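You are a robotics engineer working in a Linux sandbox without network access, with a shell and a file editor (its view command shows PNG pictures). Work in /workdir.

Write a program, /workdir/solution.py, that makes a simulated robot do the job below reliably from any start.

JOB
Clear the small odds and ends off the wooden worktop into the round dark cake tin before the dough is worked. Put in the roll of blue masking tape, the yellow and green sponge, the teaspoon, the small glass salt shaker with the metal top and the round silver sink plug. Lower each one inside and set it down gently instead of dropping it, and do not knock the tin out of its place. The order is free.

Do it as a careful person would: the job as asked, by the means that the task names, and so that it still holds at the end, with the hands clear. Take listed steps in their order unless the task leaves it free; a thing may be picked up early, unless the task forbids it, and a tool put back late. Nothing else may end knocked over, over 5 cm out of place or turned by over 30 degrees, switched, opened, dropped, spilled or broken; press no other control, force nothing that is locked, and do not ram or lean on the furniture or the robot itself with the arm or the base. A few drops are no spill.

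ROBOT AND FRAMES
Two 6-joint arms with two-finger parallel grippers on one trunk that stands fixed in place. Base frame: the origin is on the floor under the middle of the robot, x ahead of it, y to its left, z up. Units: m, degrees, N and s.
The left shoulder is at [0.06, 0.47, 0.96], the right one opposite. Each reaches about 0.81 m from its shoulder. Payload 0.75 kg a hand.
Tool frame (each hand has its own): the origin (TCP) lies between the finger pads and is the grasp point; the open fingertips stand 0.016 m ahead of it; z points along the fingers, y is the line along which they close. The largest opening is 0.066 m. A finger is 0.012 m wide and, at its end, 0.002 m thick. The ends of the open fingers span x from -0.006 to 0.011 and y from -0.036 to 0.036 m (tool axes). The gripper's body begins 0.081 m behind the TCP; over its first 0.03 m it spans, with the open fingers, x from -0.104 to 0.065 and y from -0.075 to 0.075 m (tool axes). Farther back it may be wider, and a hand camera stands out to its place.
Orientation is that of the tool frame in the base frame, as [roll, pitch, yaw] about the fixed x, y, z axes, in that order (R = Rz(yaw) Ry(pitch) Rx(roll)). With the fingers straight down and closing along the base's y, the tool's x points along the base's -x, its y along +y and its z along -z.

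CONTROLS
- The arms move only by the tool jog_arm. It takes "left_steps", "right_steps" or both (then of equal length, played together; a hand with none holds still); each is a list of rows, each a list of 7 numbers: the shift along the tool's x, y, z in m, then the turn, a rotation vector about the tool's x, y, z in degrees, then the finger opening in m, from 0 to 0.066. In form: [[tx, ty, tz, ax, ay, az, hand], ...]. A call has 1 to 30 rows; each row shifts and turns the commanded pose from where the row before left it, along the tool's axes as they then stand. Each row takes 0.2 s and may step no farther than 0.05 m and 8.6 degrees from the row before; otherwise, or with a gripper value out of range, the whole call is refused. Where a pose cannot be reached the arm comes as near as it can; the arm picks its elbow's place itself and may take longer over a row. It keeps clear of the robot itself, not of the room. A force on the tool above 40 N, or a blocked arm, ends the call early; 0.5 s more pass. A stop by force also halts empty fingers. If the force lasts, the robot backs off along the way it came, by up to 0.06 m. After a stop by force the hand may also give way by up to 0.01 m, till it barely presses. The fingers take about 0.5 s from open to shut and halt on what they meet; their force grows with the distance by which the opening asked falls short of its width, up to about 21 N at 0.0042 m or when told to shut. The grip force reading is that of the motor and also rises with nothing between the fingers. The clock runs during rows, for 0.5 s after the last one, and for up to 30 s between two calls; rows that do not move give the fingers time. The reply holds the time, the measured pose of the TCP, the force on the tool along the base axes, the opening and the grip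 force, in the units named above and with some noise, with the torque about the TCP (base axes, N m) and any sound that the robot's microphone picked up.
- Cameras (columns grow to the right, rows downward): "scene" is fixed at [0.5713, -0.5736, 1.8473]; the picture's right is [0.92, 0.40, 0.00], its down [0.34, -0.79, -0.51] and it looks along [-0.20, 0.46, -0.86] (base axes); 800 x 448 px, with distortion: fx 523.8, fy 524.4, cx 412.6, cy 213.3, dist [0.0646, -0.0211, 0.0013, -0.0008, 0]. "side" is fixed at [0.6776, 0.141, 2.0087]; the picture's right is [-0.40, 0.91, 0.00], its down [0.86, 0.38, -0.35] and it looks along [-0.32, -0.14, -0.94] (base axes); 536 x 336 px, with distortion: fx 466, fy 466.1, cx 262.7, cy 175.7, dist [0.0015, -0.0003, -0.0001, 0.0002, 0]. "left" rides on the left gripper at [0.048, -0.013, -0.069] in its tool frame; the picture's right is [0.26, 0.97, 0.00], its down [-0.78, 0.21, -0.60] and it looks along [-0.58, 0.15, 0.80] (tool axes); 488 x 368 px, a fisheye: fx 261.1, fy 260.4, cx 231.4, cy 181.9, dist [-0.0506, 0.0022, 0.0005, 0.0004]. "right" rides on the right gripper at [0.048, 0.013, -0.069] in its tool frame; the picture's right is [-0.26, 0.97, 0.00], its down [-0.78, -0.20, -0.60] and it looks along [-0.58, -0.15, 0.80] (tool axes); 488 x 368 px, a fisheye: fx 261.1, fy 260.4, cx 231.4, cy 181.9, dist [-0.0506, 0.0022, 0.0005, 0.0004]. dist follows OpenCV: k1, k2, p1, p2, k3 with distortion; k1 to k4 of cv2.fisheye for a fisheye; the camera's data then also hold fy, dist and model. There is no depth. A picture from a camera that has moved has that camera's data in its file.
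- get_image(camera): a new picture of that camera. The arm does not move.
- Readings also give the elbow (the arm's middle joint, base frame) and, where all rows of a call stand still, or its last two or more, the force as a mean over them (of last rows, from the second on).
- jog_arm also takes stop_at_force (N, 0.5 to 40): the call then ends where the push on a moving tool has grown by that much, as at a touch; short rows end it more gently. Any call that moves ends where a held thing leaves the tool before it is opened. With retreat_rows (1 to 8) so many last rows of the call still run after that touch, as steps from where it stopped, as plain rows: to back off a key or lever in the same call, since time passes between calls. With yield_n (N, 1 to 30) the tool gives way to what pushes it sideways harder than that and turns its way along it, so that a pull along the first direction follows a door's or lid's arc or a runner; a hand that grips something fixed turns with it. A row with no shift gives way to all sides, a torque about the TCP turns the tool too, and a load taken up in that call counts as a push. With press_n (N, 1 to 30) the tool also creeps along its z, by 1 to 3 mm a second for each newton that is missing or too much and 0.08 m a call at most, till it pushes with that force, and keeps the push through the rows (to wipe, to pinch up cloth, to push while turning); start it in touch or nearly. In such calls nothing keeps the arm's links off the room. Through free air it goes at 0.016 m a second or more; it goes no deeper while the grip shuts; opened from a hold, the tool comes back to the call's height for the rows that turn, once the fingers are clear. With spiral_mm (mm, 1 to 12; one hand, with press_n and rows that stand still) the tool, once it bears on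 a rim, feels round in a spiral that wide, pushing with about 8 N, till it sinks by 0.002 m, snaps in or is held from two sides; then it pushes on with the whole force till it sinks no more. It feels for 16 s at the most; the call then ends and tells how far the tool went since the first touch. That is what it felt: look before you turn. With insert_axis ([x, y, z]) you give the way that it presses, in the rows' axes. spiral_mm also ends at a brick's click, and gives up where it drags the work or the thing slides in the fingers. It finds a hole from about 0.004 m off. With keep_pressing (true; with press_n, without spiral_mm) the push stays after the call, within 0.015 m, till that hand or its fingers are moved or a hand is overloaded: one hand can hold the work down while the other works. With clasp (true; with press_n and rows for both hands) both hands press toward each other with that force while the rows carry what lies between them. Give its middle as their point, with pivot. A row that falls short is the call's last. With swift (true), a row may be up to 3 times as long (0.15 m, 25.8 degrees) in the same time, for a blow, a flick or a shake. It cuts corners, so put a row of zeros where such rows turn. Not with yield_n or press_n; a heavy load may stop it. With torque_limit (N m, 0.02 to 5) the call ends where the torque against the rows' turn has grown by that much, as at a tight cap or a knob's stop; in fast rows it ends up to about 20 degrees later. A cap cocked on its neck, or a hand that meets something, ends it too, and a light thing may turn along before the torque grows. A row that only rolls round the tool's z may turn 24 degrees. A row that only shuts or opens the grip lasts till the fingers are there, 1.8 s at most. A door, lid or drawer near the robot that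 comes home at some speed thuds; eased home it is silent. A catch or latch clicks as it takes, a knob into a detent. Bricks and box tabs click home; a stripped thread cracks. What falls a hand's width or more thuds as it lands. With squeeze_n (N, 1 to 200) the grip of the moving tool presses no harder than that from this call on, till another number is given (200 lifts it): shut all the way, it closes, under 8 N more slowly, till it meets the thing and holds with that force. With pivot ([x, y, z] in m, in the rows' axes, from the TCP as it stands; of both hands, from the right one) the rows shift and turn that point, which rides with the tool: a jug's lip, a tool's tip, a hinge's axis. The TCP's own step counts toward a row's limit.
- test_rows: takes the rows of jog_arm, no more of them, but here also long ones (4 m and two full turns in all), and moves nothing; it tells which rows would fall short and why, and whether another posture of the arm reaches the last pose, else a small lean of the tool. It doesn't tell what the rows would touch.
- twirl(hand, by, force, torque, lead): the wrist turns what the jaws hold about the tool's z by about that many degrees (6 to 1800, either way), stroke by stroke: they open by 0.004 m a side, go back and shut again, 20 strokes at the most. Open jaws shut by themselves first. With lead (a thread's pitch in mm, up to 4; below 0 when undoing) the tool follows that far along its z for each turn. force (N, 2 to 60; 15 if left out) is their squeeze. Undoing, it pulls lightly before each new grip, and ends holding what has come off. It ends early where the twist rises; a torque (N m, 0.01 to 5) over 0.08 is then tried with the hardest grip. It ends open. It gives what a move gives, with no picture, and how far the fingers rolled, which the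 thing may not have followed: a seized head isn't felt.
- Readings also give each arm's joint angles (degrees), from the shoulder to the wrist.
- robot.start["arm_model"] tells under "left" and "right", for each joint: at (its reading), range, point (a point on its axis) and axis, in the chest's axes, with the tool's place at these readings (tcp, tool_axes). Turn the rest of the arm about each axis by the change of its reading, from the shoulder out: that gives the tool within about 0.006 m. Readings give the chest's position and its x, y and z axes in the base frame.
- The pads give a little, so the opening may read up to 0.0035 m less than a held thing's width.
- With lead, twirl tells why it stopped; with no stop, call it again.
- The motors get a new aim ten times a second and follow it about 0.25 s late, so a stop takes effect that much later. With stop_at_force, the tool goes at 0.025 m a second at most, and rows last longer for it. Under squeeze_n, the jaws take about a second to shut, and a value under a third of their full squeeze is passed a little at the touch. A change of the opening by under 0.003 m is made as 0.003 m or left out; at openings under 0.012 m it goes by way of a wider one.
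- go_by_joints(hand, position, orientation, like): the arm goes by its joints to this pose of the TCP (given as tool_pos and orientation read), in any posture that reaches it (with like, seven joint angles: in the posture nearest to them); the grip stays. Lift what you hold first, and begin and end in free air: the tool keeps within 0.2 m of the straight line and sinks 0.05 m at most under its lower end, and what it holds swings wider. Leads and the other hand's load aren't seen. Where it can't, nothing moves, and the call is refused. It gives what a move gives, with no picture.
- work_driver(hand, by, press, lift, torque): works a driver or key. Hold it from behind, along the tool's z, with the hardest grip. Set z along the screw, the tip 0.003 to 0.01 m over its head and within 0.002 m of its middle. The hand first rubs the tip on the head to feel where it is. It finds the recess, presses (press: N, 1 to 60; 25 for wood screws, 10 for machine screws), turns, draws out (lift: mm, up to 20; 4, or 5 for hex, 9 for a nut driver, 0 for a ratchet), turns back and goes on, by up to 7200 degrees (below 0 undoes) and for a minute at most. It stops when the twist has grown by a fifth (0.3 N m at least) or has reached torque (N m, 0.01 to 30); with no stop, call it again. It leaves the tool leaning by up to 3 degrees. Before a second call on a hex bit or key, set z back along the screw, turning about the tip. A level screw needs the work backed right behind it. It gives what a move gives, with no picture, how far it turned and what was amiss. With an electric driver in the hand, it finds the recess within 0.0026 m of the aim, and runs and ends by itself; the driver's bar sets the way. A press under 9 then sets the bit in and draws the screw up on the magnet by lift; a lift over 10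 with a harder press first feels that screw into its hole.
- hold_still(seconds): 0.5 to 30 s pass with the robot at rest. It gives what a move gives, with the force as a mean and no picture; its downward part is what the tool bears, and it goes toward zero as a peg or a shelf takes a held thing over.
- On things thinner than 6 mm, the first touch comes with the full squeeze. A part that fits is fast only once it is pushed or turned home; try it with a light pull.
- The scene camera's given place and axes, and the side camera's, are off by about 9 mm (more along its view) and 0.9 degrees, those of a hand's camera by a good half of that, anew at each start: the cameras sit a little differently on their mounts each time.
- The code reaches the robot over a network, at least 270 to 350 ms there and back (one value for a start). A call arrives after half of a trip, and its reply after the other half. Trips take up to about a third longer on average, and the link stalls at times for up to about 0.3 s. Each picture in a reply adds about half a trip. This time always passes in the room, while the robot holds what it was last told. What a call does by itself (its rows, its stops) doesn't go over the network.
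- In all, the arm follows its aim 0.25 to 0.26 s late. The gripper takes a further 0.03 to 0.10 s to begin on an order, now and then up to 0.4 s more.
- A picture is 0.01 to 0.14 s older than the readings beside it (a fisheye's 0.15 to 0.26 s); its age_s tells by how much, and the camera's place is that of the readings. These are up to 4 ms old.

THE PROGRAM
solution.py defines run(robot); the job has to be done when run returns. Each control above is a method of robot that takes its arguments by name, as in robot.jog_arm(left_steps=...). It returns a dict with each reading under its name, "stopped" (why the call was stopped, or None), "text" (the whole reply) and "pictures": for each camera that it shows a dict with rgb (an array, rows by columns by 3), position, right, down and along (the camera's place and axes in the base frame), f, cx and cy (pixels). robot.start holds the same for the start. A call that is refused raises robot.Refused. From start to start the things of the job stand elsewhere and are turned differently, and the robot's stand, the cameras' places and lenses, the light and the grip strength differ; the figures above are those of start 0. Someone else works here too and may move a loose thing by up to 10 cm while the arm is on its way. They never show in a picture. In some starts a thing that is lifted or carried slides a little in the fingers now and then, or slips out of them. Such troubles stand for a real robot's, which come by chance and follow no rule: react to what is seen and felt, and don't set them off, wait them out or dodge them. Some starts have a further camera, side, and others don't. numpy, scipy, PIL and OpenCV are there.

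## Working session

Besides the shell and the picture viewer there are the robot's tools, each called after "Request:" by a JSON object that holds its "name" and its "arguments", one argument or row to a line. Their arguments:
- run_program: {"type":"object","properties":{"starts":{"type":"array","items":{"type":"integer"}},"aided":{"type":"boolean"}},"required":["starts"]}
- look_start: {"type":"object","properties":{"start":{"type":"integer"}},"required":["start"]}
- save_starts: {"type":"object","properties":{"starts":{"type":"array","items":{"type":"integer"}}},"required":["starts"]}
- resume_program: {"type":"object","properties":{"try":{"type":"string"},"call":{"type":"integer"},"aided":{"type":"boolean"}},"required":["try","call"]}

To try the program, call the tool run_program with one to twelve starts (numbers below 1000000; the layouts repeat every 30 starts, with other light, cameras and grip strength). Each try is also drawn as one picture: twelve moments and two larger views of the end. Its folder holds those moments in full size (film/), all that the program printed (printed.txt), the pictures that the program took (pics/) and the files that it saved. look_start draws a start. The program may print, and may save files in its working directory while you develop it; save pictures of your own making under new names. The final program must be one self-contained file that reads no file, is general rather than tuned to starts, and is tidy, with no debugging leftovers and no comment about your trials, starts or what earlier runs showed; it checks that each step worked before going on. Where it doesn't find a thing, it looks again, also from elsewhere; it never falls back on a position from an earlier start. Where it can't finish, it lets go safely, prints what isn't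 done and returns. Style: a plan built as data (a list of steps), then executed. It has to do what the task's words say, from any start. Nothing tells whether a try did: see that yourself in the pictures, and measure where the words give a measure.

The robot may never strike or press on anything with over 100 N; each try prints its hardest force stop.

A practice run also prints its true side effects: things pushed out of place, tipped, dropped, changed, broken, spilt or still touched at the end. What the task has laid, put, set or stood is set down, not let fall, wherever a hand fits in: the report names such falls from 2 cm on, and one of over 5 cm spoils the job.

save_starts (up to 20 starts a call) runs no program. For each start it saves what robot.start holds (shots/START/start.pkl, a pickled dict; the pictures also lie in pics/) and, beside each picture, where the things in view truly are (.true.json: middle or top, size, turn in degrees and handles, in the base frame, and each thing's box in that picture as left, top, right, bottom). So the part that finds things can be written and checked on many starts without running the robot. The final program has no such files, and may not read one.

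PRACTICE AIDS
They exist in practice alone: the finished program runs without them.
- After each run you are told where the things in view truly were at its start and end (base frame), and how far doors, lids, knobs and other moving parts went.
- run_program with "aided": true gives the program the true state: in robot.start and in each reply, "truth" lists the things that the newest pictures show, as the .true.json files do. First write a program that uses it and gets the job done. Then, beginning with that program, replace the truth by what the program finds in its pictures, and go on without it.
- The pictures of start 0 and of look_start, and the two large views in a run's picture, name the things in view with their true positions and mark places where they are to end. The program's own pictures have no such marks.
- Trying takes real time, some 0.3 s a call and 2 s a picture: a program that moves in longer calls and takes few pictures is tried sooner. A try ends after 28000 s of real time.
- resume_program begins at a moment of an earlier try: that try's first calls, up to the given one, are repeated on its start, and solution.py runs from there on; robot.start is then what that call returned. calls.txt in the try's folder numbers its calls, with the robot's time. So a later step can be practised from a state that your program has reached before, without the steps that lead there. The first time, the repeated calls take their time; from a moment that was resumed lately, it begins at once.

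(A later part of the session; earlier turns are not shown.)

```bash
cd /workdir; cat src/f_job.py
```

```text
# ---------------------------------------------------------------- the job

LOOKOUT_ROWS = ((0.29, (0.14, 0.26, 0.38, 0.5)), (0.36, (0.17, 0.31, 0.44, 0.56)), (0.23, (0.08, 0.22, 0.37, 0.53)))
LOOKOUT_Z = 1.16
PARKED = (0.29, 0.5)
GOOD_SHARE = 0.22
MOST_ROUNDS = 14


def support_of(sightings):
    return sum(sighting.share ** 2 for sighting in sightings.values())


class Job:
    """Looks at the worktop, plans, and carries out the steps."""

    def __init__(self, robot):
        self.robot = robot
        self.hands = {side: Hand(robot, side) for side in SHOULDERS}
        self.scene = Scene()
        self.poses, self.packed = self.scene.poses, self.scene.packed
        self.sweeps = 0
        self.carried = None
        self.lost = {}
        self.fallen = set()

    # -- looking

    def go_to_lookout(self, hand, x, outward):
        position = np.array([x, np.copysign(outward, SHOULDERS[hand.side][1]), LOOKOUT_Z])
        if np.linalg.norm(hand.position - position) > 0.02:
            hand.travel(position, attitude(), self.scene.solids(), 0.02)

    def sweep(self):
        """Views of the worktop from all cameras, each time from another row of places."""
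        x, row = LOOKOUT_ROWS[self.sweeps % len(LOOKOUT_ROWS)]
        self.sweeps += 1
        views = []
        for hand in sorted(self.hands.values(), key=lambda hand: abs(hand.position[1])):
            for outward in row:
                self.go_to_lookout(hand, x, outward)
                views.append(hand.look())
        return views + [View(self.robot.get_image(camera=camera)["pictures"][camera])
                        for camera in self.robot.start["pictures"] if camera not in self.hands]

    def survey(self):
        """Note what lies on the worktop, and look from further places as long as something is missing.

        What has slipped over the tin and is not found outside it has fallen in.
        """
        views = []
        for _ in LOOKOUT_ROWS:
            views += self.sweep()
            best_views = self.interpret(views)
            for name in set(GRIPS) - set(best_views) - self.packed:
                self.poses.pop(name, None)
            if not self.scene.missing():
                break
        if TIN not in self.poses:
            raise Setback("the tin is not to be seen")
        if [hand for hand in self.hands.values() if not hand.aligned and self.align(hand, best_views)]:
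            self.interpret(views)
        for name, pose in self.lost.items():
            if name in self.scene.missing() and apart(pose, self.poses[TIN]) < TIN_INSIDE + 0.02:
                self.poses[name] = pose
                self.packed.add(name)
                self.fallen.add(name)
        self.lost.clear()

    def agreeing(self, views, name):
        """The sightings of a thing at the place for which there is most support, by the number of their view."""
        found = {index: sighting for index, view in enumerate(views) if (sighting := self.spot(view, name))}
        groups = [{index: other for index, other in found.items() if apart(other.pose, sighting.pose) < 0.045}
                  for sighting in found.values()]
        return max(groups, key=support_of, default={})

    def interpret(self, views):
        """Note each thing outside the tin where most sightings agree. Returns the view that shows each one best."""
        views, best_views = list(views), {}
        for rivals in ((TIN,), (MILL,), (TAPE,), (SPONGE,), (PLUG,), (SPOON,), (SHAKER, TOPPLED)):
            name, group = max(((name, self.agreeing(views, name)) for name in rivals), key=lambda r: support_of(r[1]))
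            if support_of(group) < SHAPES[name].least_support:
                continue
            weights = {index: sighting.share ** 4 for index, sighting in group.items()}
            middle = np.average([group[index].pose[:2] for index in weights], axis=0, weights=list(weights.values()))
            best = max(weights, key=weights.get)
            self.scene.note(name, np.r_[middle, TABLE, group[best].pose[3]])
            self.packed.difference_update(rivals)
            self.fallen.difference_update(rivals)
            best_views[name] = views[best]
            for index, view in enumerate(views):
                if index in group:
                    views[index] = view.without(placed(SHAPES[name].skin, group[index].pose), group[index].tilt)
                elif name == TIN and (not view.side or apart(view.origin, middle) < 0.4):
                    views[index] = view.without(placed(SHAPES[TIN].skin, self.poses[TIN]), self.tilt_of(view))
        return best_views

    def tilt_of(self, view):
        return self.hands[view.side].tilt if view.side else np.zeros(3)

    def spot(self, view, name):
        """A sighting of a thing anywhere on the worktop, but not in the tin. A fixed camera's counts for less."""
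        region = (WORKSPACE[0], around(view.origin, 0.25)[1]) if view.side else WORKSPACE
        sighting = find(view, name, region, self.tilt_of(view), 0.01 if view.side else 0.0)
        if sighting and name != TIN and TIN in self.poses and apart(sighting.pose, self.poses[TIN]) < TIN_INSIDE:
            return None
        if sighting and not view.side:
            sighting.share *= 0.55
        return sighting

    def align(self, hand, best_views):
        """Learn how a hand is tilted, from a far and a near view of one thing. False if none will do."""
        for name in (SHAKER, PLUG, TAPE, SPONGE):
            if name in best_views and best_views[name].side == hand.side:
                position = np.r_[self.poses[name][:2] - [0.02, 0], TABLE + 0.135]
                if joint_room(joints_for(hand.side, position, attitude())) > 0:
                    hand.travel(*self.hover(hand, position, attitude(), 0), self.scene.solids(), 0.025)
                    views = [best_views[name], hand.look()]
                    hand.aligned = self.sight(hand, name, views[1]) and self.refine(hand, name, views)
                    self.go_to_lookout(hand, *PARKED)
                    if hand.aligned:
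                        break
        return hand.aligned

    def sight(self, hand, name, view, least_share=0.0):
        """Find a thing anew near where it was. False unless the view shows that much of its outline."""
        known = self.poses[name]
        for other in {PLUG, SPOON} & set(self.poses) - self.packed if name in (SHAKER, TOPPLED) else ():
            view = view.without(placed(SHAPES[other].skin, self.poses[other]), hand.tilt)
        sighting = find(view, name, around(known, 0.13), hand.tilt, 0.02, guess=known)
        if sighting is None or sighting.share < least_share:
            return False
        if SHAPES[name].period:
            sighting.pose[3] -= SHAPES[name].period * np.round((sighting.pose[3] - known[3]) / SHAPES[name].period)
        self.scene.note(name, sighting.pose)
        hand.tilt = sighting.tilt
        return True

    def refine(self, hand, name, views):
        """Fit a thing and the hand's tilt to all the views of it; False if they do not agree."""
        shape = SHAPES[name]
        prior = np.r_[self.poses[name][:2], TABLE, self.poses[name][3], hand.tilt]
        spread = np.array([0.015, 0.015, 0.004, 0.15 * bool(shape.period), 0.04, 0.04, 0.01])
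        sighting = fit(views, shape, prior, spread, WIDE_REACHES, np.r_[self.poses[name], hand.tilt], slack=0.001)
        if sighting.quality < 0.7 * shape.least_quality:
            return False
        self.scene.note(name, sighting.pose)
        hand.tilt = sighting.tilt
        return True

    def check_neighbours(self, view, hand, name):
        """Correct the places of the tall things that show well in a view of a thing."""
        view = view.without(placed(SHAPES[name].skin, self.poses[name]), hand.tilt)
        for other in {TIN, MILL, SHAKER} & set(self.poses) - self.packed - {name}:
            if apart(self.poses[other], self.poses[name]) < 0.3:
                sighting = find(view, other, around(self.poses[other], 0.11), hand.tilt, 0.0)
                if sighting and sighting.share > (0.25 if apart(sighting.pose, self.poses[other]) < 0.03 else 0.55):
                    self.scene.note(other, sighting.pose)

    # -- picking up

    def grasp_of(self, step):
        """The thing's pose as it is now known, turned as the step takes it, and the hand's pose for that."""
        pose = self.poses[step.name].copy()
        period = SHAPES[step.name].period
        pose[3] = pose[3] + period * np.round((step.source[3] - pose[3]) / period) if period else step.source[3]
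        return pose, *grasp_pose(step.name, pose, step.hold, step.lean)

    def room_to_pick(self, step):
        poses, solids = self.grasp_of(step)[0][None], self.scene.solids(step.name)
        return grasp_room(step.side, step.name, poses, step.hold, step.lean, solids, True)[0][0]

    def hover(self, hand, position, rotation, height):
        """The pose on the way in at a height over a grasp, raised until it keeps well clear."""
        position = position + height * way_in(rotation)
        while hand.room(position, rotation, self.scene.solids()) < 0.03:
            position = position + 0.01 * UP
        return position, rotation

    def close_in(self, step):
        """Bring the open hand just over the thing, looking as it goes. False if the step no longer suits."""
        name, hand = step.name, self.hands[step.side]
        near = SHAPES[name].height - step.hold[2] + GRIPS[name].depth + 0.012
        least_room = np.clip(self.room_to_pick(step) - 0.003, 0.002, 0.009)
        hand.travel(*self.hover(hand, *self.grasp_of(step)[1:], near + 0.06), self.scene.solids(), 0.025)
        hand.open_wide(self.scene.solids(name), GRIPS[name].opening)
        views = [hand.look()]
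        if not self.sight(hand, name, views[0]):
            raise Setback(f"the {name} is not where it was")
        for _ in range(5):
            self.check_neighbours(views[0], hand, name)
            if self.room_to_pick(step) < least_room or apart(self.poses[name], step.source) > 0.06:
                return False
            _, position, rotation = self.grasp_of(step)
            height, line, solids = hand.position[2] - position[2], way_in(rotation), self.scene.solids()
            goal = position + max(near, height - 0.07) * line
            if len(views) > 1 and np.linalg.norm(goal - hand.position) < 0.006:
                return True
            hand.open_wide(self.scene.solids(name), GRIPS[name].opening, goal)
            if apart(goal, hand.position) > 0.02 + (height - near) * np.hypot(*line[:2]):
                hand.travel(goal, rotation, solids, min(0.015, hand.room(goal, rotation, solids)))
            else:
                hand.move(goal, rotation)
            views.append(hand.look())
            if not self.refine(hand, name, views):
                return False
        return False

    def pick_up(self, step):
        """Close the fingers on the thing, check their opening, and lift it."""
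        name, hand = step.name, self.hands[step.side]
        grip = GRIPS[name]
        pose, position, rotation = self.grasp_of(step)
        if grip.opening < hand.opening:
            hand.set_opening(grip.opening)
        hand.move(position, rotation, speed=0.006, tolerance=0.012)
        for _ in range(2):
            # Going back up would turn the shoulder's friction round, which is less exact than staying low.
            goal = np.r_[position[:2], min(position[2], hand.position[2])]
            if np.linalg.norm(hand.position - goal) > 0.003:
                hand.move(goal, rotation, tolerance=0.008)
                hand.set_opening(grip.opening)
        hand.set_opening(min(grip.widths[1], grip.opening), 0.007)
        hand.set_opening(0, squeeze_n=grip.squeeze)
        if not grip.widths[0] < hand.width < grip.widths[1]:
            raise Setback(f"the fingers shut to {hand.width * 1000:.1f} mm, not on the {name}")
        pieces = placed(SHAPES[name].pieces, pose) - position
        hanging = pieces - grip.sag * np.linalg.norm(pieces[..., :2], axis=-1, keepdims=True) * UP
        hand.load, hand.least_width = np.hstack([pieces, hanging]) @ rotation, grip.widths[0]
        self.carried = step, pose
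        hand.move(hand.position + 0.03 * UP, speed=0.01)

    # -- setting down

    def set_down(self, hand, name, position, rotation, soft, above, below=0.0):
        """Lower the load until it rests, let go, and rise clear. Soft things give way before they are felt.

        If it finds no rest within so much above and below the expected height, it is lifted again: False.
        """
        start = hand.position
        touched = hand.lower(position, rotation, (0.004 if soft else 0.014) + below)
        if hand.position[2] - position[2] > above or not (touched or soft):
            hand.move(start, speed=0.006, tolerance=0.05)
            return False
        hand.load = self.carried = None
        rest = hand.position
        for wider in (0, 0.012, 0.024):
            hand.set_opening(min(GRIPS[name].release + wider, WIDE_OPEN), 0.004)
            hand.move(np.r_[hand.position[:2], start[2] + 0.01], speed=0.01, tolerance=0.05)
            if hand.is_empty():
                hand.open_wide(self.scene.solids(name), GRIPS[name].release)
                return True
            print(f"The {name} has come up with the hand, and is lowered again.")
            hand.lower(rest, rotation, 0.0)
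        raise Setback(f"the {name} clings to the {hand.side} hand")

    def put_on_worktop(self, step, goal):
        name, hand = step.name, self.hands[step.side]
        position, rotation = grasp_pose(name, goal, step.hold, step.lean)
        over = position + (SHAPES[name].height - step.hold[2] + 0.035) * UP
        hand.travel(over, rotation, self.scene.solids(name), 0.02)
        if not self.set_down(hand, name, position, rotation, name == SPONGE, above=0.025):
            raise Setback(f"the {name} did not come to rest on the worktop")
        self.scene.note(name, goal)

    def aim_into_tin(self, step):
        """The pose for the held thing in the tin as it now stands, and the hand's pose for that."""
        goals = look_alikes(step.name, step.goal + np.r_[(self.poses[TIN] - step.tin)[:3], 0])
        solids = tall(self.scene.solids(step.name))
        rooms, twists = grasp_room(step.side, step.name, goals, step.hold, step.lean, solids, False)
        best = np.argmin(risk(rooms) + 0.03 * np.abs(twists - twists[0]))
        if rooms[best] < 0.001:
            raise Setback(f"no room to lower the {step.name} into the tin")
        return goals[best], *grasp_pose(step.name, goals[best], step.hold, step.lean)

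    def rim_in_sight(self, view, shifts):
        """The share of the tin's rim that would show against the worktop after each of some shifts of the camera."""
        rim = placed(SHAPES[TIN].outlines[0].loops[1], self.poses[TIN])
        shown = np.isfinite(view.sample("dark", view.project(rim - shifts[:, None], self.tilt_of(view))))
        rays = rim - shifts[:, None] - view.origin
        behind = rim - rays * TIN_RIM / rays[..., 2:]
        return (shown & (behind[..., 0] > self.scene.worktop[0, 0])).mean(1)

    def sight_tin(self, hand, name):
        """Find the tin from over it, or else from places beside that where more of its rim is in sight."""
        views, (over, rotation) = [hand.look()], hand.pose
        if self.sight(hand, TIN, views[0], GOOD_SHARE):
            return
        shifts = np.vstack([circle(0.05, 0, 12), circle(0.085, 0, 12)])
        in_sight = self.rim_in_sight(views[0], shifts)
        strain = risk(joint_room(joints_for(hand.side, over + shifts, rotation)) + 0.003)
        for shift in shifts[np.argsort(np.linalg.norm(shifts, axis=1) - in_sight + strain)[:3]]:
            hand.travel(over + shift, rotation, self.scene.solids(name), 0.02)
            views.append(hand.look())
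            if self.sight(hand, TIN, views[-1], GOOD_SHARE):
                return
        if not any(self.sight(hand, TIN, view) for view in views):
            raise Setback("the tin is not where it was")

    def put_in_tin(self, step):
        """Bring the held thing over its place, correcting by the tin's rim, and set it down."""
        name, hand = step.name, self.hands[step.side]
        top = max(self.poses[inside][2] + SHAPES[inside].height for inside in (TIN, *self.packed))
        for looks, height in enumerate((0.03, 0.012, 0.012, 0.012, 0.012)):
            goal, position, rotation = self.aim_into_tin(step)
            over = position + (top + height - goal[2]) * UP
            if looks > 1 and np.linalg.norm(over - hand.position) < 0.01:
                break
            if looks and apart(over, hand.position) < 0.03:
                hand.move(over, rotation)
            else:
                hand.travel(over, rotation, self.scene.solids(name), 0.02)
            if looks:
                self.sight(hand, TIN, hand.look(), GOOD_SHARE)
            else:
                self.sight_tin(hand, name)
        support = SUPPORTS[name]
        above = 0.03 if self.scene.blocked[name] and name != SHAKER else 0.015
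        below = 0.0 if support in {TIN, *self.packed} else SHAPES[support].height
        if not self.set_down(hand, name, position, rotation, SPONGE in (name, support), above, below):
            self.scene.blocked[name].append((goal - self.poses[TIN])[:2])
            raise Setback(f"the {name} did not come to rest at its place in the tin")
        self.poses[name] = goal
        self.packed.add(name)
        if name == SPONGE:
            self.measure(hand, name)

    def measure(self, hand, name):
        """Note where a thing just put in has come to lie."""
        pose = self.poses[name]
        if sighting := find(hand.look(), name, around(pose, 0.03), hand.tilt, 0.0, pose[2], pose):
            self.scene.note(name, sighting.pose)

    def let_go(self):
        """Put back what is carried, or at least lower it until it rests, and bring the hands up open."""
        if self.carried:
            step, pose = self.carried
            hand = self.hands[step.side]
            if hand.load is not None:
                with reported():
                    self.put_on_worktop(step, pose)
            if hand.load is not None:
                with reported():
                    hand.lower(np.r_[hand.position[:2], TABLE + step.hold[2]], hand.pose[1], 0.01)
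            elif self.carried:
                self.lost[step.name] = np.r_[hand.position[:2], TABLE + TIN_FLOOR, pose[3]]
            self.carried = None
        for hand in self.hands.values():
            with reported():
                hand.withdraw()

    # -- the steps

    def execute(self, step):
        print(f"{step.name}: {step.side} hand, {'to a handier place' if step.tin is None else 'into the tin'}")
        self.scene.tried[step.name].append(step)
        self.go_to_lookout(self.hands["left" if step.side == "right" else "right"], *PARKED)
        if self.close_in(step):
            self.pick_up(step)
            if step.stand_up:
                upright = Step(SHAKER, *stood_up(step.side, step.hold, step.lean), step.source, step.goal)
                self.put_on_worktop(upright, step.goal)
            elif step.tin is None:
                self.put_on_worktop(step, step.goal)
            else:
                self.put_in_tin(step)

    def run(self):
        """Look, plan and act, until a look shows nothing more to do. After each step the rest is planned anew."""
        for _ in range(MOST_ROUNDS):
            with reported():
                self.survey()
                self.scene.outline_worktop()
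                plan = make_plan(self.scene)
                if not plan:
                    break
                while plan:
                    self.execute(plan[0])
                    plan = make_plan(self.scene)
            self.let_go()
        for hand in self.hands.values():
            with reported():
                self.go_to_lookout(hand, *PARKED)
        faults = [f"the {name} is not in the tin" for name in ORDER if name not in self.packed]
        faults += [f"the {name} slipped over the tin and was not set down" for name in sorted(self.fallen)]
        print("Not done: " + "; ".join(faults) if faults else "All five things have been set down in the tin.")


def run(robot):
    Job(robot).run()
```

```bash
cd /workdir; cat src/a_shapes.py src/b_arm.py src/d_hand.py; cat dev/h6.py; cat src/build.sh; ls runs | tail -15
```

```text
"""Clear the tape, sponge, teaspoon, salt shaker and plug off the worktop into the cake tin.

The things are found by fitting their outlines to the pictures. A plan then gives each one its
place in the tin: plug, sponge and shaker on the floor, spoon and tape on the sponge. Each step
picks one thing up under the eye of the hand camera and lowers it until it touches. After a setback
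the worktop is surveyed and planned anew, and a shaker that has toppled is first stood up again.

Lengths are in metres and angles in radians. A pose is [x, y, z, yaw] of the middle of a thing's foot.
"""

import copy
from contextlib import contextmanager
from dataclasses import dataclass

import cv2
import numpy as np
from scipy.spatial.transform import Rotation

TABLE = 0.90
TIN_FLOOR = 0.004
TIN_RIM = 0.075
UP = np.array([0.0, 0.0, 1.0])

TIN, MILL = "cake tin", "salt mill"
PLUG, SPONGE, SPOON, TAPE, SHAKER = "plug", "sponge", "teaspoon", "masking tape", "salt shaker"
TOPPLED = "toppled salt shaker"
ORDER = (PLUG, SPONGE, SPOON, SHAKER, TAPE)


class Setback(Exception):
    """A step did not go as planned."""


@contextmanager
def reported():
    """Print a setback and go on."""
    try:
        yield
    except Setback as setback:
        print(f"Setback: {setback}")


# ---------------------------------------------------------------- geometry

def turn(axis, angle):
    """Rotation matrices about one coordinate axis."""
    angle = np.asarray(angle, float)
    i, j = (axis + 1) % 3, (axis + 2) % 3
    matrix = np.zeros(angle.shape + (3, 3))
    matrix[..., axis, axis] = 1
    matrix[..., i, i] = matrix[..., j, j] = np.cos(angle)
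    matrix[..., j, i] = np.sin(angle)
    matrix[..., i, j] = -np.sin(angle)
    return matrix


def spin(vector):
    return Rotation.from_rotvec(vector).as_matrix()


def placed(points, pose):
    """Points of a thing, moved to one pose or to each of several."""
    return points @ turn(2, -pose[..., 3]) + pose[..., None, :3]


def apart(a, b):
    return float(np.hypot(a[0] - b[0], a[1] - b[1]))


def circle(radius, z, count=48):
    angle = (np.arange(count) + 0.5) * 2 * np.pi / count
    return np.c_[radius * np.cos(angle), radius * np.sin(angle), np.full(count, z)]


def rounded_box(half_x, half_y, radius, z):
    corners = circle(radius, z, 32)
    return corners + np.sign(corners) * [half_x - radius, half_y - radius, 0]


def slices(start, end, z):
    """Level cuts, the widest first, through a cone that lies along x. Its ends are given as (x, radius)."""
    corners = np.array([end, start, start, end])[:, [0, 1, 1]]
    corners[2:, 1] *= -1
    return tuple(corners * [1, np.cos(angle), np.sin(angle)] + z * UP for angle in (0, -0.8, 0.8))


def mirrored(half):
    """A closed loop from one side of it, given in millimetres."""
    half = np.array(half) / 1000
    return np.vstack([half, half[-2:0:-1] * [1, -1, 1]])


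def patch(corner, first, second, step=0.011):
    """Points that cover the parallelogram spanned from a corner by its two neighbours."""
    corner = np.array(corner)
    a, b = (np.linspace(0, end - corner, int(np.linalg.norm(end - corner) / step) + 2) for end in (first, second))
    return (corner + a[:, None] + b).reshape(-1, 3)


def clearance(points, solids):
    """Least distance of a cloud from upright rings and cylinders: (x, y, middle radius, half width, top)."""
    least = np.ones(points.shape[:-2])
    for x, y, middle, half, top in solids:
        beside = np.abs(np.hypot(points[..., 0] - x, points[..., 1] - y) - middle) - half
        above = points[..., 2] - top
        distance = np.hypot(np.maximum(beside, 0), np.maximum(above, 0)) + np.minimum(np.maximum(beside, above), 0)
        least = np.minimum(least, distance.min(-1))
    return least


# ---------------------------------------------------------------- the things

@dataclass(frozen=True)
class Outline:
    """An edge of a colour: one loop, or the hull of several. With sign -1 the colour lies outside.

    The hull of the points in behind may cover a part of it.
    """
    colour: str
    loops: tuple
    sign: int = 1
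    behind: np.ndarray = None


@dataclass(frozen=True)
class Shape:
    """How a thing looks and what room it takes. It looks the same after each period of yaw; 0 is round.

    It may show other outlines from the side. To count as seen it needs a score in the search,
    a quality of fit, a share of its outline in sight, and in a survey the support of enough views.
    """
    outlines: tuple
    solids: tuple
    period: float = 0.0
    side_outlines: tuple = ()
    least_score: float = 0.12
    least_quality: float = 0.45
    least_share: float = 0.6
    least_support: float = 0.3

    def seen_from(self, offset):
        from_side = self.side_outlines and np.hypot(*offset[:2]) > 0.68 * offset[2]
        return self.side_outlines if from_side else self.outlines

    @property
    def height(self):
        return max(solid[4] for solid in self.solids)

    @property
    def skin(self):
        return np.vstack([circle(middle + half, z, 6 + int(300 * (middle + half))) + [x, y, 0]
                          for x, y, middle, half, top in self.solids for z in (0, top)])

    @property
    def pieces(self):
        """Clouds whose hulls cover the thing. A ring is cut into sectors, so that one can see through it."""
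        _, _, middle, half, top = self.solids[0]
        if not middle:
            return self.skin[None]
        cuts = np.stack([circle(radius, z, 20) for radius in (middle - 1.5 * half, middle + half) for z in (0, top)], 1)
        return np.hstack([cuts, np.roll(cuts, 1, 0)])


@dataclass(frozen=True)
class Grip:
    """Where the pads take a thing (x, y, z, yaw and cant of the hand), how far from the fingertips, and how hard.

    A thing that sags hangs lower by that share of the distance from the pads.
    """
    holds: tuple
    depth: float
    opening: float
    release: float
    widths: tuple
    squeeze: float = 200
    sag: float = 0.0


SPOON_EDGE = mirrored([(58, 0, 8.2), (54, 6.8, 8), (45, 11, 7.4), (33, 14, 6.7), (22, 11.5, 9), (15, 5.3, 10.5),
                       (10, 1.8, 11.2), (0, 1.3, 11.9), (-7, 1.6, 12.3), (-22, 2.3, 11), (-32, 2.7, 5.6),
                       (-52, 3.4, 2.3), (-74, 4.2, 0.8), (-80, 3.4, 0.6), (-82, 0, 0.5)])
SHAKER_DOME = Outline("metal", (circle(0.0157, 0.076), circle(0.0095, 0.083)))
SHAKER_COLLAR = np.vstack([circle(0.0175, 0.064), circle(0.0175, 0.076)])
SALT_TOP = Outline("metal", (circle(0.0156, 0.0485),), behind=SHAKER_COLLAR)
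SALT_COLUMN = Outline("metal", (circle(0.0163, 0.002), circle(0.0153, 0.049)), behind=SHAKER_COLLAR)
LYING_SALT = slices((-0.042, 0.0177), (0.006, 0.016), 0.02)
LYING_CAP = slices((0.023, 0.012), (0.034, 0.012), 0.021)

SHAPES = {
    TIN: Shape((Outline("dark", (circle(0.099, 0), circle(0.104, TIN_RIM))),), ((0, 0, 0.101, 0.003, TIN_RIM),),
               least_score=0.04, least_quality=0.55, least_share=0.24),
    MILL: Shape((Outline("brown", (circle(0.026, 0.003), circle(0.0225, 0.07), circle(0.0205, 0.137))),
                 Outline("metal", (circle(0.0048, 0.175),))), ((0, 0, 0, 0.028, 0.18),),
                least_score=0.27, least_quality=0.3, least_support=0.12),
    TAPE: Shape((Outline("blue", (circle(0.0555, 0), circle(0.0555, 0.025))),
                 Outline("blue", (circle(0.0415, 0.025),), -1)), ((0, 0, 0.047, 0.009, 0.025),)),
    SPONGE: Shape((Outline("green", tuple(rounded_box(0.0466, 0.0317, 0.008, z) for z in (0.024, 0.03))),),
                  (*((x, 0, 0, 0.032, 0.031) for x in (-0.015, 0.015)),
                   *((x, y, 0, 0.009, 0.031) for x in (-0.038, 0.038) for y in (-0.023, 0.023))), np.pi),
    PLUG: Shape((Outline("metal", (circle(0.0332, 0.005),)),), ((0, 0, 0, 0.034, 0.008), (0, 0, 0, 0.009, 0.027))),
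    SHAKER: Shape((SHAKER_DOME, SALT_TOP), ((0, 0, 0, 0.021, 0.088),), side_outlines=(SHAKER_DOME, SALT_COLUMN),
                  least_score=0.1, least_quality=0.36),
    TOPPLED: Shape((Outline("metal", LYING_SALT, behind=np.vstack(LYING_CAP)),
                    Outline("metal", LYING_CAP, behind=np.vstack(LYING_SALT))),
                   tuple((x, 0, 0, 0.022, 0.042) for x in (-0.027, 0, 0.025)), 2 * np.pi,
                   least_quality=0.42, least_support=0.5),
    SPOON: Shape((Outline("metal", (SPOON_EDGE,)),),
                 ((0.043, 0, 0, 0.015, 0.009), (0.028, 0, 0, 0.015, 0.011), (-0.005, 0, 0, 0.005, 0.014),
                  (-0.03, 0, 0, 0.005, 0.008), (-0.055, 0, 0, 0.005, 0.004), (-0.077, 0, 0, 0.005, 0.003)),
                 2 * np.pi),
}

GRIPS = {
    PLUG: Grip(((0, 0, 0.021, 0, 0),), 0.006, 0.04, 0.032, (0.008, 0.024)),
    # The sponge is as wide as the open hand, so it is taken across a corner.
    SPONGE: Grip(tuple((0.033, side * 0.019, 0.02, side * np.pi / 4 + yaw, 0)
                       for side in (-1, 1) for yaw in (0, np.pi)),
                 0.01, 0.066, 0.062, (0.012, 0.052), squeeze=6, sag=0.3),
    # A canted hand reaches a spoon that lies close along the tin's wall.
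    SPOON: Grip(tuple((-0.012, 0, 0.0105, yaw, cant) for yaw in (0, np.pi) for cant in (0, -0.33, 0.33)),
                0.007, 0.026, 0.018, (0.0005, 0.01)),
    # The fingers let go wider than the diagonal of the roll's wall, so that it cannot wedge between them.
    TAPE: Grip(((0, 0.047, 0.016, 0, 0), (0, -0.047, 0.016, 0, 0)), 0.007, 0.04, 0.039, (0.011, 0.024)),
    SHAKER: Grip(((0, 0, 0.069, 0, 0),), 0.012, 0.056, 0.048, (0.025, 0.044)),
    TOPPLED: Grip(tuple((0.004, 0, 0.017, yaw, 0) for yaw in (0, np.pi)), 0.01, 0.06, 0.052, (0.025, 0.046)),
}


# ---------------------------------------------------------------- arm and gripper

SHOULDERS = {"left": np.array([0.06, 0.47, 0.96]), "right": np.array([0.06, -0.47, 0.96])}
UPPER_ARM, FOREARM, WRIST = 0.3059, 0.3, 0.1997
LEAST_BEND, STRETCHED_BEND, MOST_PITCH = np.radians([31, 50, 122])
WIDE_OPEN = 0.066
EMPTY_WIDTH = 0.002
FINGERTIP = np.array([0.003, 0, 0.016])

HAND_BODY = np.vstack([
    patch((-0.022, -0.075, -0.078), (0.026, -0.075, -0.078), (-0.022, 0.075, -0.078)),
    patch((-0.022, -0.075, -0.11), (0.026, -0.075, -0.11), (-0.022, 0.075, -0.11), 0.03),
    patch((-0.04, -0.04, -0.085), (0.04, -0.04, -0.085), (-0.04, 0.04, -0.085), 0.02),
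    patch((0.04, -0.028, -0.07), (0.065, -0.028, -0.081), (0.04, 0.028, -0.07)),
    patch((-0.04, -0.025, -0.1), (-0.095, -0.025, -0.092), (-0.04, 0.025, -0.1)),
    patch((-0.105, -0.025, -0.1), (-0.115, -0.025, -0.14), (-0.105, 0.025, -0.1), 0.02),
    *(circle(0.045, z, 10) for z in (-0.12, -0.16, -0.2, -0.24))])


def finger_points(opening):
    return FINGERTIP + np.array([[x * (0.005 + 0.25 * back), side * (opening / 2 + y * (0.002 + 0.33 * back)), -back]
                                 for side in (-1, 1) for back in np.linspace(0, 0.08, 9)
                                 for x, y in ((-1, 0), (1, 0), (-1, 1), (0, 1), (1, 1))])


def hand_points(opening):
    return np.vstack([finger_points(opening), HAND_BODY])


def attitude(yaw=0.0, lean=0.0, cant=0.0):
    """Fingers down, leaning toward the yaw about the line along which they close, then canted sideways."""
    return turn(2, yaw) @ turn(0, cant) @ turn(1, np.pi - lean)


def joints_for(side, position, rotation, limited=False):
    """Swing, lift, elbow bend, forearm roll, wrist pitch and wrist roll for a tool pose.

    If limited, the elbow and the wrist stay off their ends, and the pose is met as nearly as that allows.
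    """
    wrist = position - WRIST * rotation[..., 2] - SHOULDERS[side]
    distance = np.linalg.norm(wrist, axis=-1)
    swing = np.arctan2(wrist[..., 1], wrist[..., 0])
    cosine = (distance ** 2 - UPPER_ARM ** 2 - FOREARM ** 2) / (2 * UPPER_ARM * FOREARM)
    bend = np.maximum(np.arccos(np.clip(cosine, -1, 1)), LEAST_BEND if limited else 0)
    lift = np.arcsin(wrist[..., 2] / distance) + np.arctan2(FOREARM * np.sin(bend), UPPER_ARM + FOREARM * np.cos(bend))
    rest = turn(1, lift - bend) @ turn(2, -swing) @ rotation @ turn(1, -np.pi / 2)
    pitch = np.minimum(np.arccos(np.clip(rest[..., 0, 0], -1, 1)), MOST_PITCH if limited else np.pi)
    return np.stack([swing, lift, bend, np.arctan2(rest[..., 1, 0], -rest[..., 2, 0]),
                     pitch, np.arctan2(rest[..., 0, 1], rest[..., 0, 2])], -1)


def tool_at(side, joints):
    swing, lift, bend, roll, pitch, twist = np.moveaxis(joints, -1, 0)
    upper = turn(2, swing) @ turn(1, -lift)
    fore = upper @ turn(1, bend)
    tool = fore @ turn(0, roll) @ turn(1, pitch) @ turn(0, twist) @ turn(1, np.pi / 2)
    return SHOULDERS[side] + UPPER_ARM * upper[..., 0] + FOREARM * fore[..., 0] + WRIST * tool[..., 2], tool


def joint_room(joints):
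    """How far a posture stays inside the range in which the arm moves freely, counted like a clearance."""
    _, _, bend, roll, pitch, twist = np.moveaxis(np.degrees(joints), -1, 0)
    wrist = np.min([125 - np.abs(roll), pitch - 10, 123 - pitch, 172 - np.abs(twist)], axis=0)
    return np.minimum(0.0014 * (bend - 27), 0.0025 * wrist)


def joint_play(joints):
    """How far each joint sags from its command, and how far friction lets it trail."""
    level = np.cos(joints[1] - joints[2])
    load = 0.55 * np.cos(joints[1]) + 0.45 * level
    return np.radians([[0, 1.8 * load, -0.45 * level, 0, 0, 0], [0.17, 0.3 + 1.15 * load, 0.42, 0.15, 0.22, 0.18]])


# ---------------------------------------------------------------- moving a hand

def paced(side, path, speed):
    """Resample a joint path into rows that start and end softly; speed is in metres a row."""
    positions, _ = tool_at(side, path)
    cost = np.maximum(np.linalg.norm(np.diff(positions, axis=0), axis=1) / speed,
                      np.abs(np.diff(path, axis=0)).max(1) / 0.13)
    run = np.r_[0, np.cumsum(cost + 1e-9)]
    count = int(1.3 * run[-1]) + 1
    share = np.arange(1, count + 1) / count
    share -= 0.6 * np.sin(2 * np.pi * share) / (2 * np.pi)
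    return np.stack([np.interp(share * run[-1], run, joint) for joint in path.T], -1)


def straight(side, start, end):
    """The joint path of a straight line between two tool poses."""
    share = np.linspace(0, 1, 16)[:, None]
    swing = Rotation.from_matrix(start[1].T @ end[1]).as_rotvec()
    return joints_for(side, start[0] + share * (end[0] - start[0]), start[1] @ spin(share * swing), limited=True)


class Hand:
    """One arm with its gripper and camera. Poses asked of it are true ones: its known tilt is taken out."""

    def __init__(self, robot, side):
        self.robot, self.side = robot, side
        self.read(robot.start)
        self.aim = self.joints + joint_play(self.joints)[0]
        self.opening = WIDE_OPEN
        self.tilt = np.zeros(3)
        self.aligned = False
        self.load = None
        self.least_width = 0.0
        self.brightest = None
        self.mount = None
        self.calibrations = 0

    def read(self, reply):
        self.position = np.array(reply[f"{self.side}_tool_pos"])
        self.rotation = Rotation.from_euler("xyz", reply[f"{self.side}_orientation"], degrees=True).as_matrix()
        self.joints = joints_for(self.side, self.position, self.rotation)
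        self.width = reply[f"{self.side}_gripper_width"]
        self.stopped = reply["stopped"] or ""

    @property
    def pose(self):
        return self.position, spin(self.tilt) @ self.rotation

    def send(self, rows, **options):
        for first in range(0, len(rows), 30):
            steps = np.array(rows[first:first + 30], float).tolist()
            try:
                self.read(self.robot.jog_arm(**{f"{self.side}_steps": steps}, **options))
            except self.robot.Refused as refusal:
                raise Setback(f"a move of the {self.side} hand was refused ({refusal})") from refusal
            if self.stopped:
                break

    def follow(self, path, **options):
        """Lead the joints through a path, commanding ahead by their sag and friction."""
        rows, joints, aim = [], self.joints, self.aim
        position, rotation = tool_at(self.side, aim)
        for goal in path:
            sag, friction = joint_play(goal)
            lead = np.clip(aim - joints - sag + friction * (goal - joints) / np.radians(0.03), -friction, friction)
            joints, aim = goal, goal + sag + lead
            next_position, next_rotation = tool_at(self.side, aim)
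            shift = rotation.T @ (next_position - position)
            swing = Rotation.from_matrix(rotation.T @ next_rotation).as_rotvec()
            count = int(max(np.linalg.norm(shift) / 0.049, np.linalg.norm(swing) / 0.148)) + 1
            rows += [[*spin(-swing * i / count) @ shift / count, *np.degrees(swing / count), self.opening]
                     for i in range(count)]
            position, rotation = next_position, next_rotation
        self.send(rows + [[0] * 6 + [self.opening]], **options)
        self.aim = self.joints if self.stopped else aim + self.joints - joints

    def go(self, route, tolerance):
        """Follow the joint path that route() gives from where the hand stands.

        It goes on after a stop if the load has only slid, or if the arm is so straight that friction reads as a force.
        """
        for _ in range(3):
            path = route()
            self.follow(path)
            if "left the tool" not in self.stopped and not (self.stopped and self.joints[2] < STRETCHED_BEND):
                break
            self.set_opening(self.opening)
            self.check_load()
        self.check_load()
        short = np.linalg.norm(tool_at(self.side, path[-1])[0] - self.position)
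        if self.stopped or short > tolerance:
            raise Setback(f"the {self.side} hand ended {short * 1000:.0f} mm short ({self.stopped or 'held up'})")

    def check_load(self):
        if self.load is not None and self.width < self.least_width:
            self.load = None
            raise Setback(f"the load has left the {self.side} hand")

    def move(self, position, rotation=None, speed=0.015, tolerance=0.02):
        """Go in a straight line."""
        end = position, self.rotation if rotation is None else spin(-self.tilt) @ rotation
        self.go(lambda: paced(self.side, straight(self.side, (self.position, self.rotation), end), speed), tolerance)

    def room(self, positions, rotations, solids):
        """Clearance of the hand and its load from the things and the worktop at true poses."""
        cloud = hand_points(max(self.opening, self.width))
        if self.load is not None:
            cloud = np.vstack([cloud, *self.load])
        points = positions[..., None, :] + cloud @ np.swapaxes(rotations, -1, -2)
        return np.minimum(clearance(points, solids), points[..., 2].min(-1) - TABLE)

    def route(self, position, rotation, solids, margin):
        """The lowest way to a pose that keeps a margin: straight up, across by the joints, straight down."""
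        start, end = (self.position, self.rotation), (position, spin(-self.tilt) @ rotation)
        for height in np.arange(min(start[0][2], position[2]), 1.25, 0.01):
            tops = [(np.r_[at[:2], max(at[2], height)], turned) for at, turned in (start, end)]
            across = np.linspace(*(joints_for(self.side, *top, limited=True) for top in tops), 40)
            positions, rotations = tool_at(self.side, across)
            if self.room(positions, spin(self.tilt) @ rotations, solids).min() >= margin:
                legs = (straight(self.side, start, tops[0]), across, straight(self.side, tops[1], end))
                return np.vstack([paced(self.side, leg, 0.035 if self.load is None else 0.025) for leg in legs])
        raise Setback(f"no clear way for the {self.side} hand")

    def travel(self, position, rotation, solids, margin):
        self.go(lambda: self.route(position, rotation, solids, margin), 0.03)

    def lower(self, position, rotation, deepest):
        """Sink to a pose, and on by up to deepest, until the hand stays behind its command. True if it did.

        The joints' friction swamps the force reading, so a touch is told by the height alone.
        """
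        stalls = 0
        while (above := self.position[2] - position[2]) > 0.0015 - deepest:
            drop = np.clip(above - 0.008, 0.004, 0.03)
            self.move(position + (above - drop) * UP, rotation, speed=0.006, tolerance=0.04)
            behind = self.position[2] - position[2] - above + drop
            stalls = stalls + 1 if behind > min(0.6 * drop, 0.008) else 0
            if stalls >= (1 if above < 0.004 else 2):
                return True
        return False

    def set_opening(self, opening, step=WIDE_OPEN, **options):
        """Move the fingers, gently if the step is small."""
        self.opening = opening
        for _ in range(4):
            widths = np.linspace(self.width, opening, int(abs(opening - self.width) / step) + 2)[1:]
            self.send([[0] * 6 + [width] for width in np.clip([*widths, opening], 0, WIDE_OPEN)], **options)
            if self.width > opening - 0.004:
                break

    def open_wide(self, solids, narrowest, *onward):
        """Open the fingers as far as the things beside them allow, here and at the positions to come."""
        for opening in np.linspace(WIDE_OPEN, narrowest, 5):
            fingers = finger_points(opening) @ self.pose[1].T
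            if clearance(np.vstack([at + fingers for at in (self.position, *onward)]), solids) > 0.012:
                break
        if opening != self.opening:
            self.set_opening(opening)

    def is_empty(self):
        """Shut the fingers to feel between them."""
        self.set_opening(0)
        return self.width < EMPTY_WIDTH

    def withdraw(self):
        """Loosen the fingers, rise clear, and open wide."""
        self.load = None
        if self.opening < WIDE_OPEN or self.position[2] < TABLE + 0.1:
            self.set_opening(min(self.width + 0.012, WIDE_OPEN), 0.004)
            self.move(self.position + 0.08 * UP, tolerance=0.1)
            self.set_opening(WIDE_OPEN)

    def look(self):
        """A view from the hand's camera, with the fingers and the load left out."""
        picture = self.robot.get_image(camera=self.side)["pictures"][self.side]
        if self.mount is None or (self.width > WIDE_OPEN - 0.001 and self.calibrations < 4):
            self.brightest = picture["rgb"] if self.brightest is None else np.maximum(self.brightest, picture["rgb"])
            nominal = View(picture)
            mount = self.rotation.T @ (nominal.origin - self.position), nominal.axes @ self.rotation
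            *self.mount, quality = calibrate({**picture, "rgb": self.brightest}, *mount)
            self.calibrations += quality > 0.5
        origin, axes = self.position + self.rotation @ self.mount[0], self.mount[1] @ self.rotation.T
        view = View(picture, origin, axes, self.position, self.side)
        for body in [*np.split(finger_points(self.width), 2), *([] if self.load is None else self.load)]:
            view = view.without(self.position + body @ self.rotation.T)
        return view


import sys; sys.path.insert(0,'/workdir/dev')
from lib import *
def show(sc):
    for st in make_plan(sc):
        so=sc.solids(*ORDER)
        print('  ',st.name[-6:],st.side,f'lean {np.degrees(st.lean):.0f}','to',(st.goal[:2]-(0 if st.tin is None else st.tin[:2])).round(3),'room %.0f/%.0f'%tuple(grasp_room(st.side,st.name,p[None],st.hold,st.lean,tall(so),k)[0][0]*1e3 for p,k in ((st.source,True),(st.goal,False))),
          'reach %.0f'%(1e3*joint_room(joints_for(st.side,*grasp_pose(st.name,st.goal+[0,0,.08*(st.tin is not None),0],st.hold,st.lean)))))
for d in ((0,0),(-.008,-.005),(.008,.007)):
  for packed in (0,1):
    sc=Scene(); P=lambda x,y,a=0,z=.9:np.array([x,y,z,a])
    sc.poses={TIN:P(.483+d[0],.01+d[1]),MILL:P(.5,-.48),TAPE:P(.396,.456),SPONGE:P(.52,-.176,1.2),SPOON:P(.514,.221,1.9),SHAKER:P(.363,.252),PLUG:P(.426,-.322)}
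    sc.outline_worktop()
    if packed: sc.poses[PLUG]=P(.522+d[0],-.031+d[1],0,.904); sc.packed.add(PLUG)
    print(d,packed); show(sc)
#!/bin/bash
cd /workdir/src
cat a_shapes.py b_arm.py c_vision.py d_hand.py e_plan.py f_job.py > ../dev/lib.py
if [ "$1" = final ]; then cp ../dev/lib.py ../solution.py; else cat ../dev/lib.py ${1:-z_debug.py} $2 > ../solution.py; fi
python -m py_compile ../solution.py; rm -rf ../__pycache__
030_start59
030_start70
030_start86
031_start136
031_start137
031_start138
031_start139
031_start140
031_start141
031_start142
031_start143
031_start144
031_start145
031_start146
031_start147
```

```bash
cd /workdir; cat runs/031_start147/printed.txt 2>/dev/null | head -80; cat src/z_debug.py; cat dev/h2.py
```

```text
plug: right hand, to a handier place
plug: right hand, to a handier place
plug: right hand, to a handier place
Setback: the load has left the right hand
plug: right hand, to a handier place
Setback: the load has left the right hand
plug: right hand, into the tin
Setback: the plug did not come to rest at its place in the tin
plug: right hand, to a handier place
plug: left hand, into the tin
sponge: right hand, into the tin
Setback: no room to lower the sponge into the tin
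sponge: right hand, into the tin
Setback: no room to lower the sponge into the tin
sponge: right hand, into the tin
Setback: no room to lower the sponge into the tin
sponge: right hand, to a handier place
sponge: right hand, into the tin
Setback: no room to lower the sponge into the tin
sponge: right hand, into the tin
Setback: no room to lower the sponge into the tin
sponge: right hand, into the tin
Setback: no room to lower the sponge into the tin
sponge: right hand, to a handier place
sponge: right hand, into the tin
Setback: no room to lower the sponge into the tin
sponge: right hand, into the tin
Setback: no room to lower the sponge into the tin
teaspoon: left hand, into the tin
Setback: the load has left the left hand
teaspoon: left hand, into the tin
salt shaker: left hand, into the tin
masking tape: left hand, into the tin
Not done: the sponge is not in the tin


import pickle as _pk, time as _tm, traceback as _tb
_LOG = []
_OUT = open("full.txt", "w"); _print = print
def print(*a):
    line = " ".join(map(str, a)); _OUT.write(line + "\n"); _OUT.flush()
    if not line.startswith("  ") and not line.endswith("into the tin"): _print(line)
class _Spy:
    def __init__(s, r): s.r = r; s.start = r.start; s.Refused = r.Refused; s.truth = {}; s.t = 0; s.see(r.start)
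    def see(s, rep):
        for t in rep.get("truth") or []:
            if t["name"] == TIN and TIN in s.truth and apart(t["centre"], s.truth[TIN]["centre"]) > 0.0015: print("   TIN MOVED", ((np.array(t["centre"]) - s.truth[TIN]["centre"]) * 1e3).round())
            s.truth[t["name"]] = t
        s.t = rep.get("time", s.t)
    def jog_arm(s, **k):
        rep = s.r.jog_arm(**k); s.see(rep); h = "left" if "left_steps" in k else "right"
        o = {a: b for a, b in k.items() if not a.endswith("steps")}
        _LOG.append(("jog", k, {a: b for a, b in rep.items() if a != "pictures"}))
        extra = [l for l in rep["text"].split("\n") if any(w in l for w in ("sound", "heard", "short", "reach"))]
        if _VERBOSE or rep["stopped"] or extra:
            _OUT.write(f"      [{s.t:.0f}s {h[0]} {len(k[h + '_steps'])}r {o or ''} {rep[h + '_tool_pos']} w{rep[h + '_gripper_width'] * 1e3:.1f} g{rep[h + '_gripper_force']} F{rep[h + '_ft_force']} {rep['stopped'] or ''} {extra or ''}]\n")
        if rep["stopped"] or extra: _print("   !!", f"{s.t:.0f}s", (rep["stopped"] or "")[:90], str(extra)[:90])
        return rep
    def get_image(s, **k):
        rep = s.r.get_image(**k); s.see(rep)
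        if k["camera"] not in SHOULDERS: _LOG.append(("fixed", rep["pictures"][k["camera"]], dict(s.truth)))
        return rep
    def __getattr__(s, n): return getattr(s.r, n)
_VERBOSE = True
def _err(job, name):
    t = job.robot.truth.get(SHAKER if name == TOPPLED else name)
    if t is None or name not in job.poses: return "-"
    p = job.poses[name].copy()
    if name == SPOON: p[:2] -= 0.012 * np.array([np.cos(p[3]), np.sin(p[3])])
    return f"{name[-6:]} {((p[:2] - t['centre'][:2]) * 1e3).round().astype(int)} z{(p[2] - TABLE) * 1e3:.1f}"
def _wrap(cls, n, after):
    f = getattr(cls, n)
    def g(self, *a, **k):
        r = f(self, *a, **k); after(self, r, *a); return r
    setattr(cls, n, g)
_wrap(Job, "interpret", lambda j, r, v: print("   survey", " | ".join(_err(j, n) for n in SHAPES), {n[-4:]: p.round(3).tolist() for n, p in j.poses.items()} if not j.robot.truth else ""))
_wrap(Job, "measure", lambda j, r, h, n: print("   measure", _err(j, n), f"q{_Q[0]:.2f}", "true", (j.robot.truth.get(n) or {}).get("centre")))
_wrap(Hand, "lower", lambda h, r, p, *a: print(f"  lowered {(h.position[2] - p[2]) * 1e3:+.1f} {r} xy {((h.position - p)[:2] * 1e3).round()}"))
def _after(j, r, s):
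    h = j.hands[s.side]; h.look(); print("   placed", " | ".join(_err(j, n) + f" t{(j.robot.truth.get(n) or {}).get('tilt')}" for n in (TIN, *[n for n in ORDER if n in j.packed])))
_wrap(Job, "put_in_tin", _after)
_wrap(Job, "sight", lambda j, r, h, n, *a: print("   sight", r, _err(j, n), np.degrees(h.tilt).round(1), f"q{_Q[0]:.2f}"))
_wrap(Job, "refine", lambda j, r, h, n, v: print("   refine", r, _err(j, n), np.degrees(h.tilt).round(1), f"q{_Q[0]:.2f}"))
_wrap(Job, "check_neighbours", lambda j, r, v, h, n: print("   nb", " | ".join(_err(j, o) for o in (TIN, MILL, SHAKER) if o in j.poses and apart(j.poses[o], j.poses[n]) < 0.25)))
_exec = Job.execute
def _execute(j, s):
    print(f"   step lean {np.degrees(s.lean):.0f} hold {np.round(s.hold, 3).tolist()} room {j.room_to_pick(s) * 1e3:.0f}/{grasp_room(s.side, s.name, s.goal[None], s.hold, s.lean, tall(j.scene.solids(s.name)), False)[0][0] * 1e3:.0f} from {s.source.round(3).tolist()} to {s.goal.round(3).tolist()}"); _exec(j, s)
Job.execute = _execute
def _keep(h, v): _LOG.append(("look", h.side, v.picture, v.origin, v.axes, v.pivot, h.rotation, h.width, h.load, h.tilt, dict(h.robot.truth), {n: p.copy() for n, p in _JOB[0].poses.items()}, set(_JOB[0].packed)))
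_wrap(Hand, "look", _keep)
def _held(h, v):
    c = _JOB[0].carried
    if h.load is not None and c and c[0].name in h.robot.truth:
        t = h.robot.truth[c[0].name]; p, r = h.pose; p0, r0 = grasp_pose(c[0].name, c[1], c[0].hold, c[0].lean)
        mid = placed(np.array([[-0.012 * (c[0].name == SPOON), 0, SHAPES[c[0].name].height / 2]]), c[1])[0]
        print("   held off", ((t["centre"] - p - r @ r0.T @ (mid - p0)) * 1e3).round(), "tilt", t.get("tilt"), "w", round(h.width * 1e3, 1))
_wrap(Hand, "look", _held)
_Q, _JOB, _fit, _find = [0], [None], fit, find
def fit(*a, **k):
    r = _fit(*a, **k); _Q[0] = r.quality; return r
def find(*a, **k):
    r = _find(*a, **k); _Q[0] = (r.share if a[1] == TIN else r.quality) if r else 0; return r
def run(robot):
    t0 = _tm.process_time(); _JOB[0] = Job(_Spy(robot))
    try: _JOB[0].run()
    except Exception: print(_tb.format_exc())
    finally:
        print("cpu", round(_tm.process_time() - t0), "robot", _JOB[0].robot.t); _pk.dump(_LOG, open("log.pkl", "wb"))
import sys,glob,json,importlib,numpy as np
sys.path.insert(0,'/workdir/dev')
M=importlib.import_module(sys.argv[1])
for s in range(30):
    T={}
    for f in glob.glob(f'shots/{s}/pics/*.true.json'):
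        for t in json.load(open(f))['things']: T[t['name']]=t
    sc=M.Scene()
    for n in (M.TIN,M.MILL,*M.ORDER):
        if n not in T: continue
        t=T[n]; c=np.array(t['centre'])
        if n==M.SPONGE:
            k=np.array(t['corners']);d=k[1]-k[0];d2=k[2]-k[1];d=d if np.hypot(*d[:2])>np.hypot(*d2[:2]) else d2;yaw=np.arctan2(d[1],d[0])
        else: yaw=np.radians(t['yaw'])
        p=np.r_[c[:2],.9,yaw]
        if n==M.SPOON: p[:2]+=.012*np.array([np.cos(yaw),np.sin(yaw)])
        sc.poses[n]=p
    sc.outline_worktop()
    P=M.make_plan(sc); o=[]
    for i,st in enumerate(P):
        if st.tin is None:
            nx=P[i+1]
            r=lambda x,pose,pick:M.grasp_room(x.side,x.name,pose[None],x.hold,x.lean,M.tall(sc.solids(*M.ORDER)),pick)[0][0]*1e3
            o.append(f"{st.name[-6:]} edge{(M.placed(M.SHAPES[st.name].skin,st.goal)[:,0].min()-sc.worktop[0,0])*1e3:.0f} {st.side[0]}{np.degrees(st.lean):.0f}>{nx.side[0]}{np.degrees(nx.lean):.0f} r{r(nx,nx.source,True):.0f}/{r(nx,nx.goal,False):.0f}")
    print(s,len({x.name for x in P if x.tin is not None}),' | '.join(o))
```

```bash
cd /workdir; time python dev/h6.py; ls runs/031_start147; cat runs/031_start147/calls.txt | wc -l
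```

```text
(0, 0) 0
   plug right lean -10 to [ 0.376 -0.108] room 45/33 reach 35
   plug left lean 45 to [ 0.04 -0.04] room 22/17 reach 18
   sponge right lean -30 to [0.01 0.03] room 24/6 reach 7
   aspoon left lean -30 to [0.01 0.03] room 44/23 reach 15
   shaker left lean 45 to [-0.03 -0.05] room 57/12 reach 19
   g tape left lean -35 to [0.01 0.03] room 28/24 reach 21
(0, 0) 1
   sponge right lean -30 to [0.01 0.03] room 24/6 reach 7
   aspoon left lean -30 to [0.01 0.03] room 44/23 reach 15
   shaker left lean 45 to [-0.03 -0.05] room 57/12 reach 19
   g tape left lean -35 to [0.01 0.03] room 28/24 reach 21
(-0.008, -0.005) 0
   plug right lean -15 to [-0.03 -0.04] room 55/4 reach 9
   sponge right lean -30 to [0.03 0.02] room 24/6 reach 9
   aspoon left lean -35 to [0.02 0.02] room 32/18 reach 10
   shaker left lean -20 to [-0.06  0.03] room 53/11 reach 18
   g tape left lean -35 to [0.03 0.01] room 38/26 reach 22
(-0.008, -0.005) 1
   sponge right lean -30 to [0.01 0.03] room 24/6 reach 15
   aspoon left lean -30 to [0.01 0.03] room 44/23 reach 16
   shaker left lean 50 to [-0.03 -0.05] room 56/13 reach 14
   g tape left lean -35 to [0.01 0.03] room 28/24 reach 21
(0.008, 0.007) 0
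   plug right lean 50 to [0.04 0.04] room 27/10 reach 11
   sponge right lean -45 to [0.411 0.172] room 14/-1000 reach 18
   sponge left lean -25 to [-0.01 -0.03] room 34/6 reach 7
   aspoon left lean -35 to [-0.02 -0.02] room 32/19 reach 15
   shaker left lean -20 to [-0.04  0.05] room 65/12 reach 20
   g tape left lean -35 to [ 0.   -0.03] room 38/24 reach 13
(0.008, 0.007) 1
   sponge right lean -30 to [-0.01  0.03] room 24/0 reach 10
   aspoon left lean -30 to [-0.01  0.03] room 44/21 reach 16
   shaker left lean 45 to [-0.03 -0.05] room 57/12 reach 18
   g tape left lean -30 to [0.   0.03] room 38/22 reach 12
calls.txt
film
film.png
pics
printed.txt
solution.py
693
real	0m34.865s
user	0m34.720s
sys	0m0.287s
```

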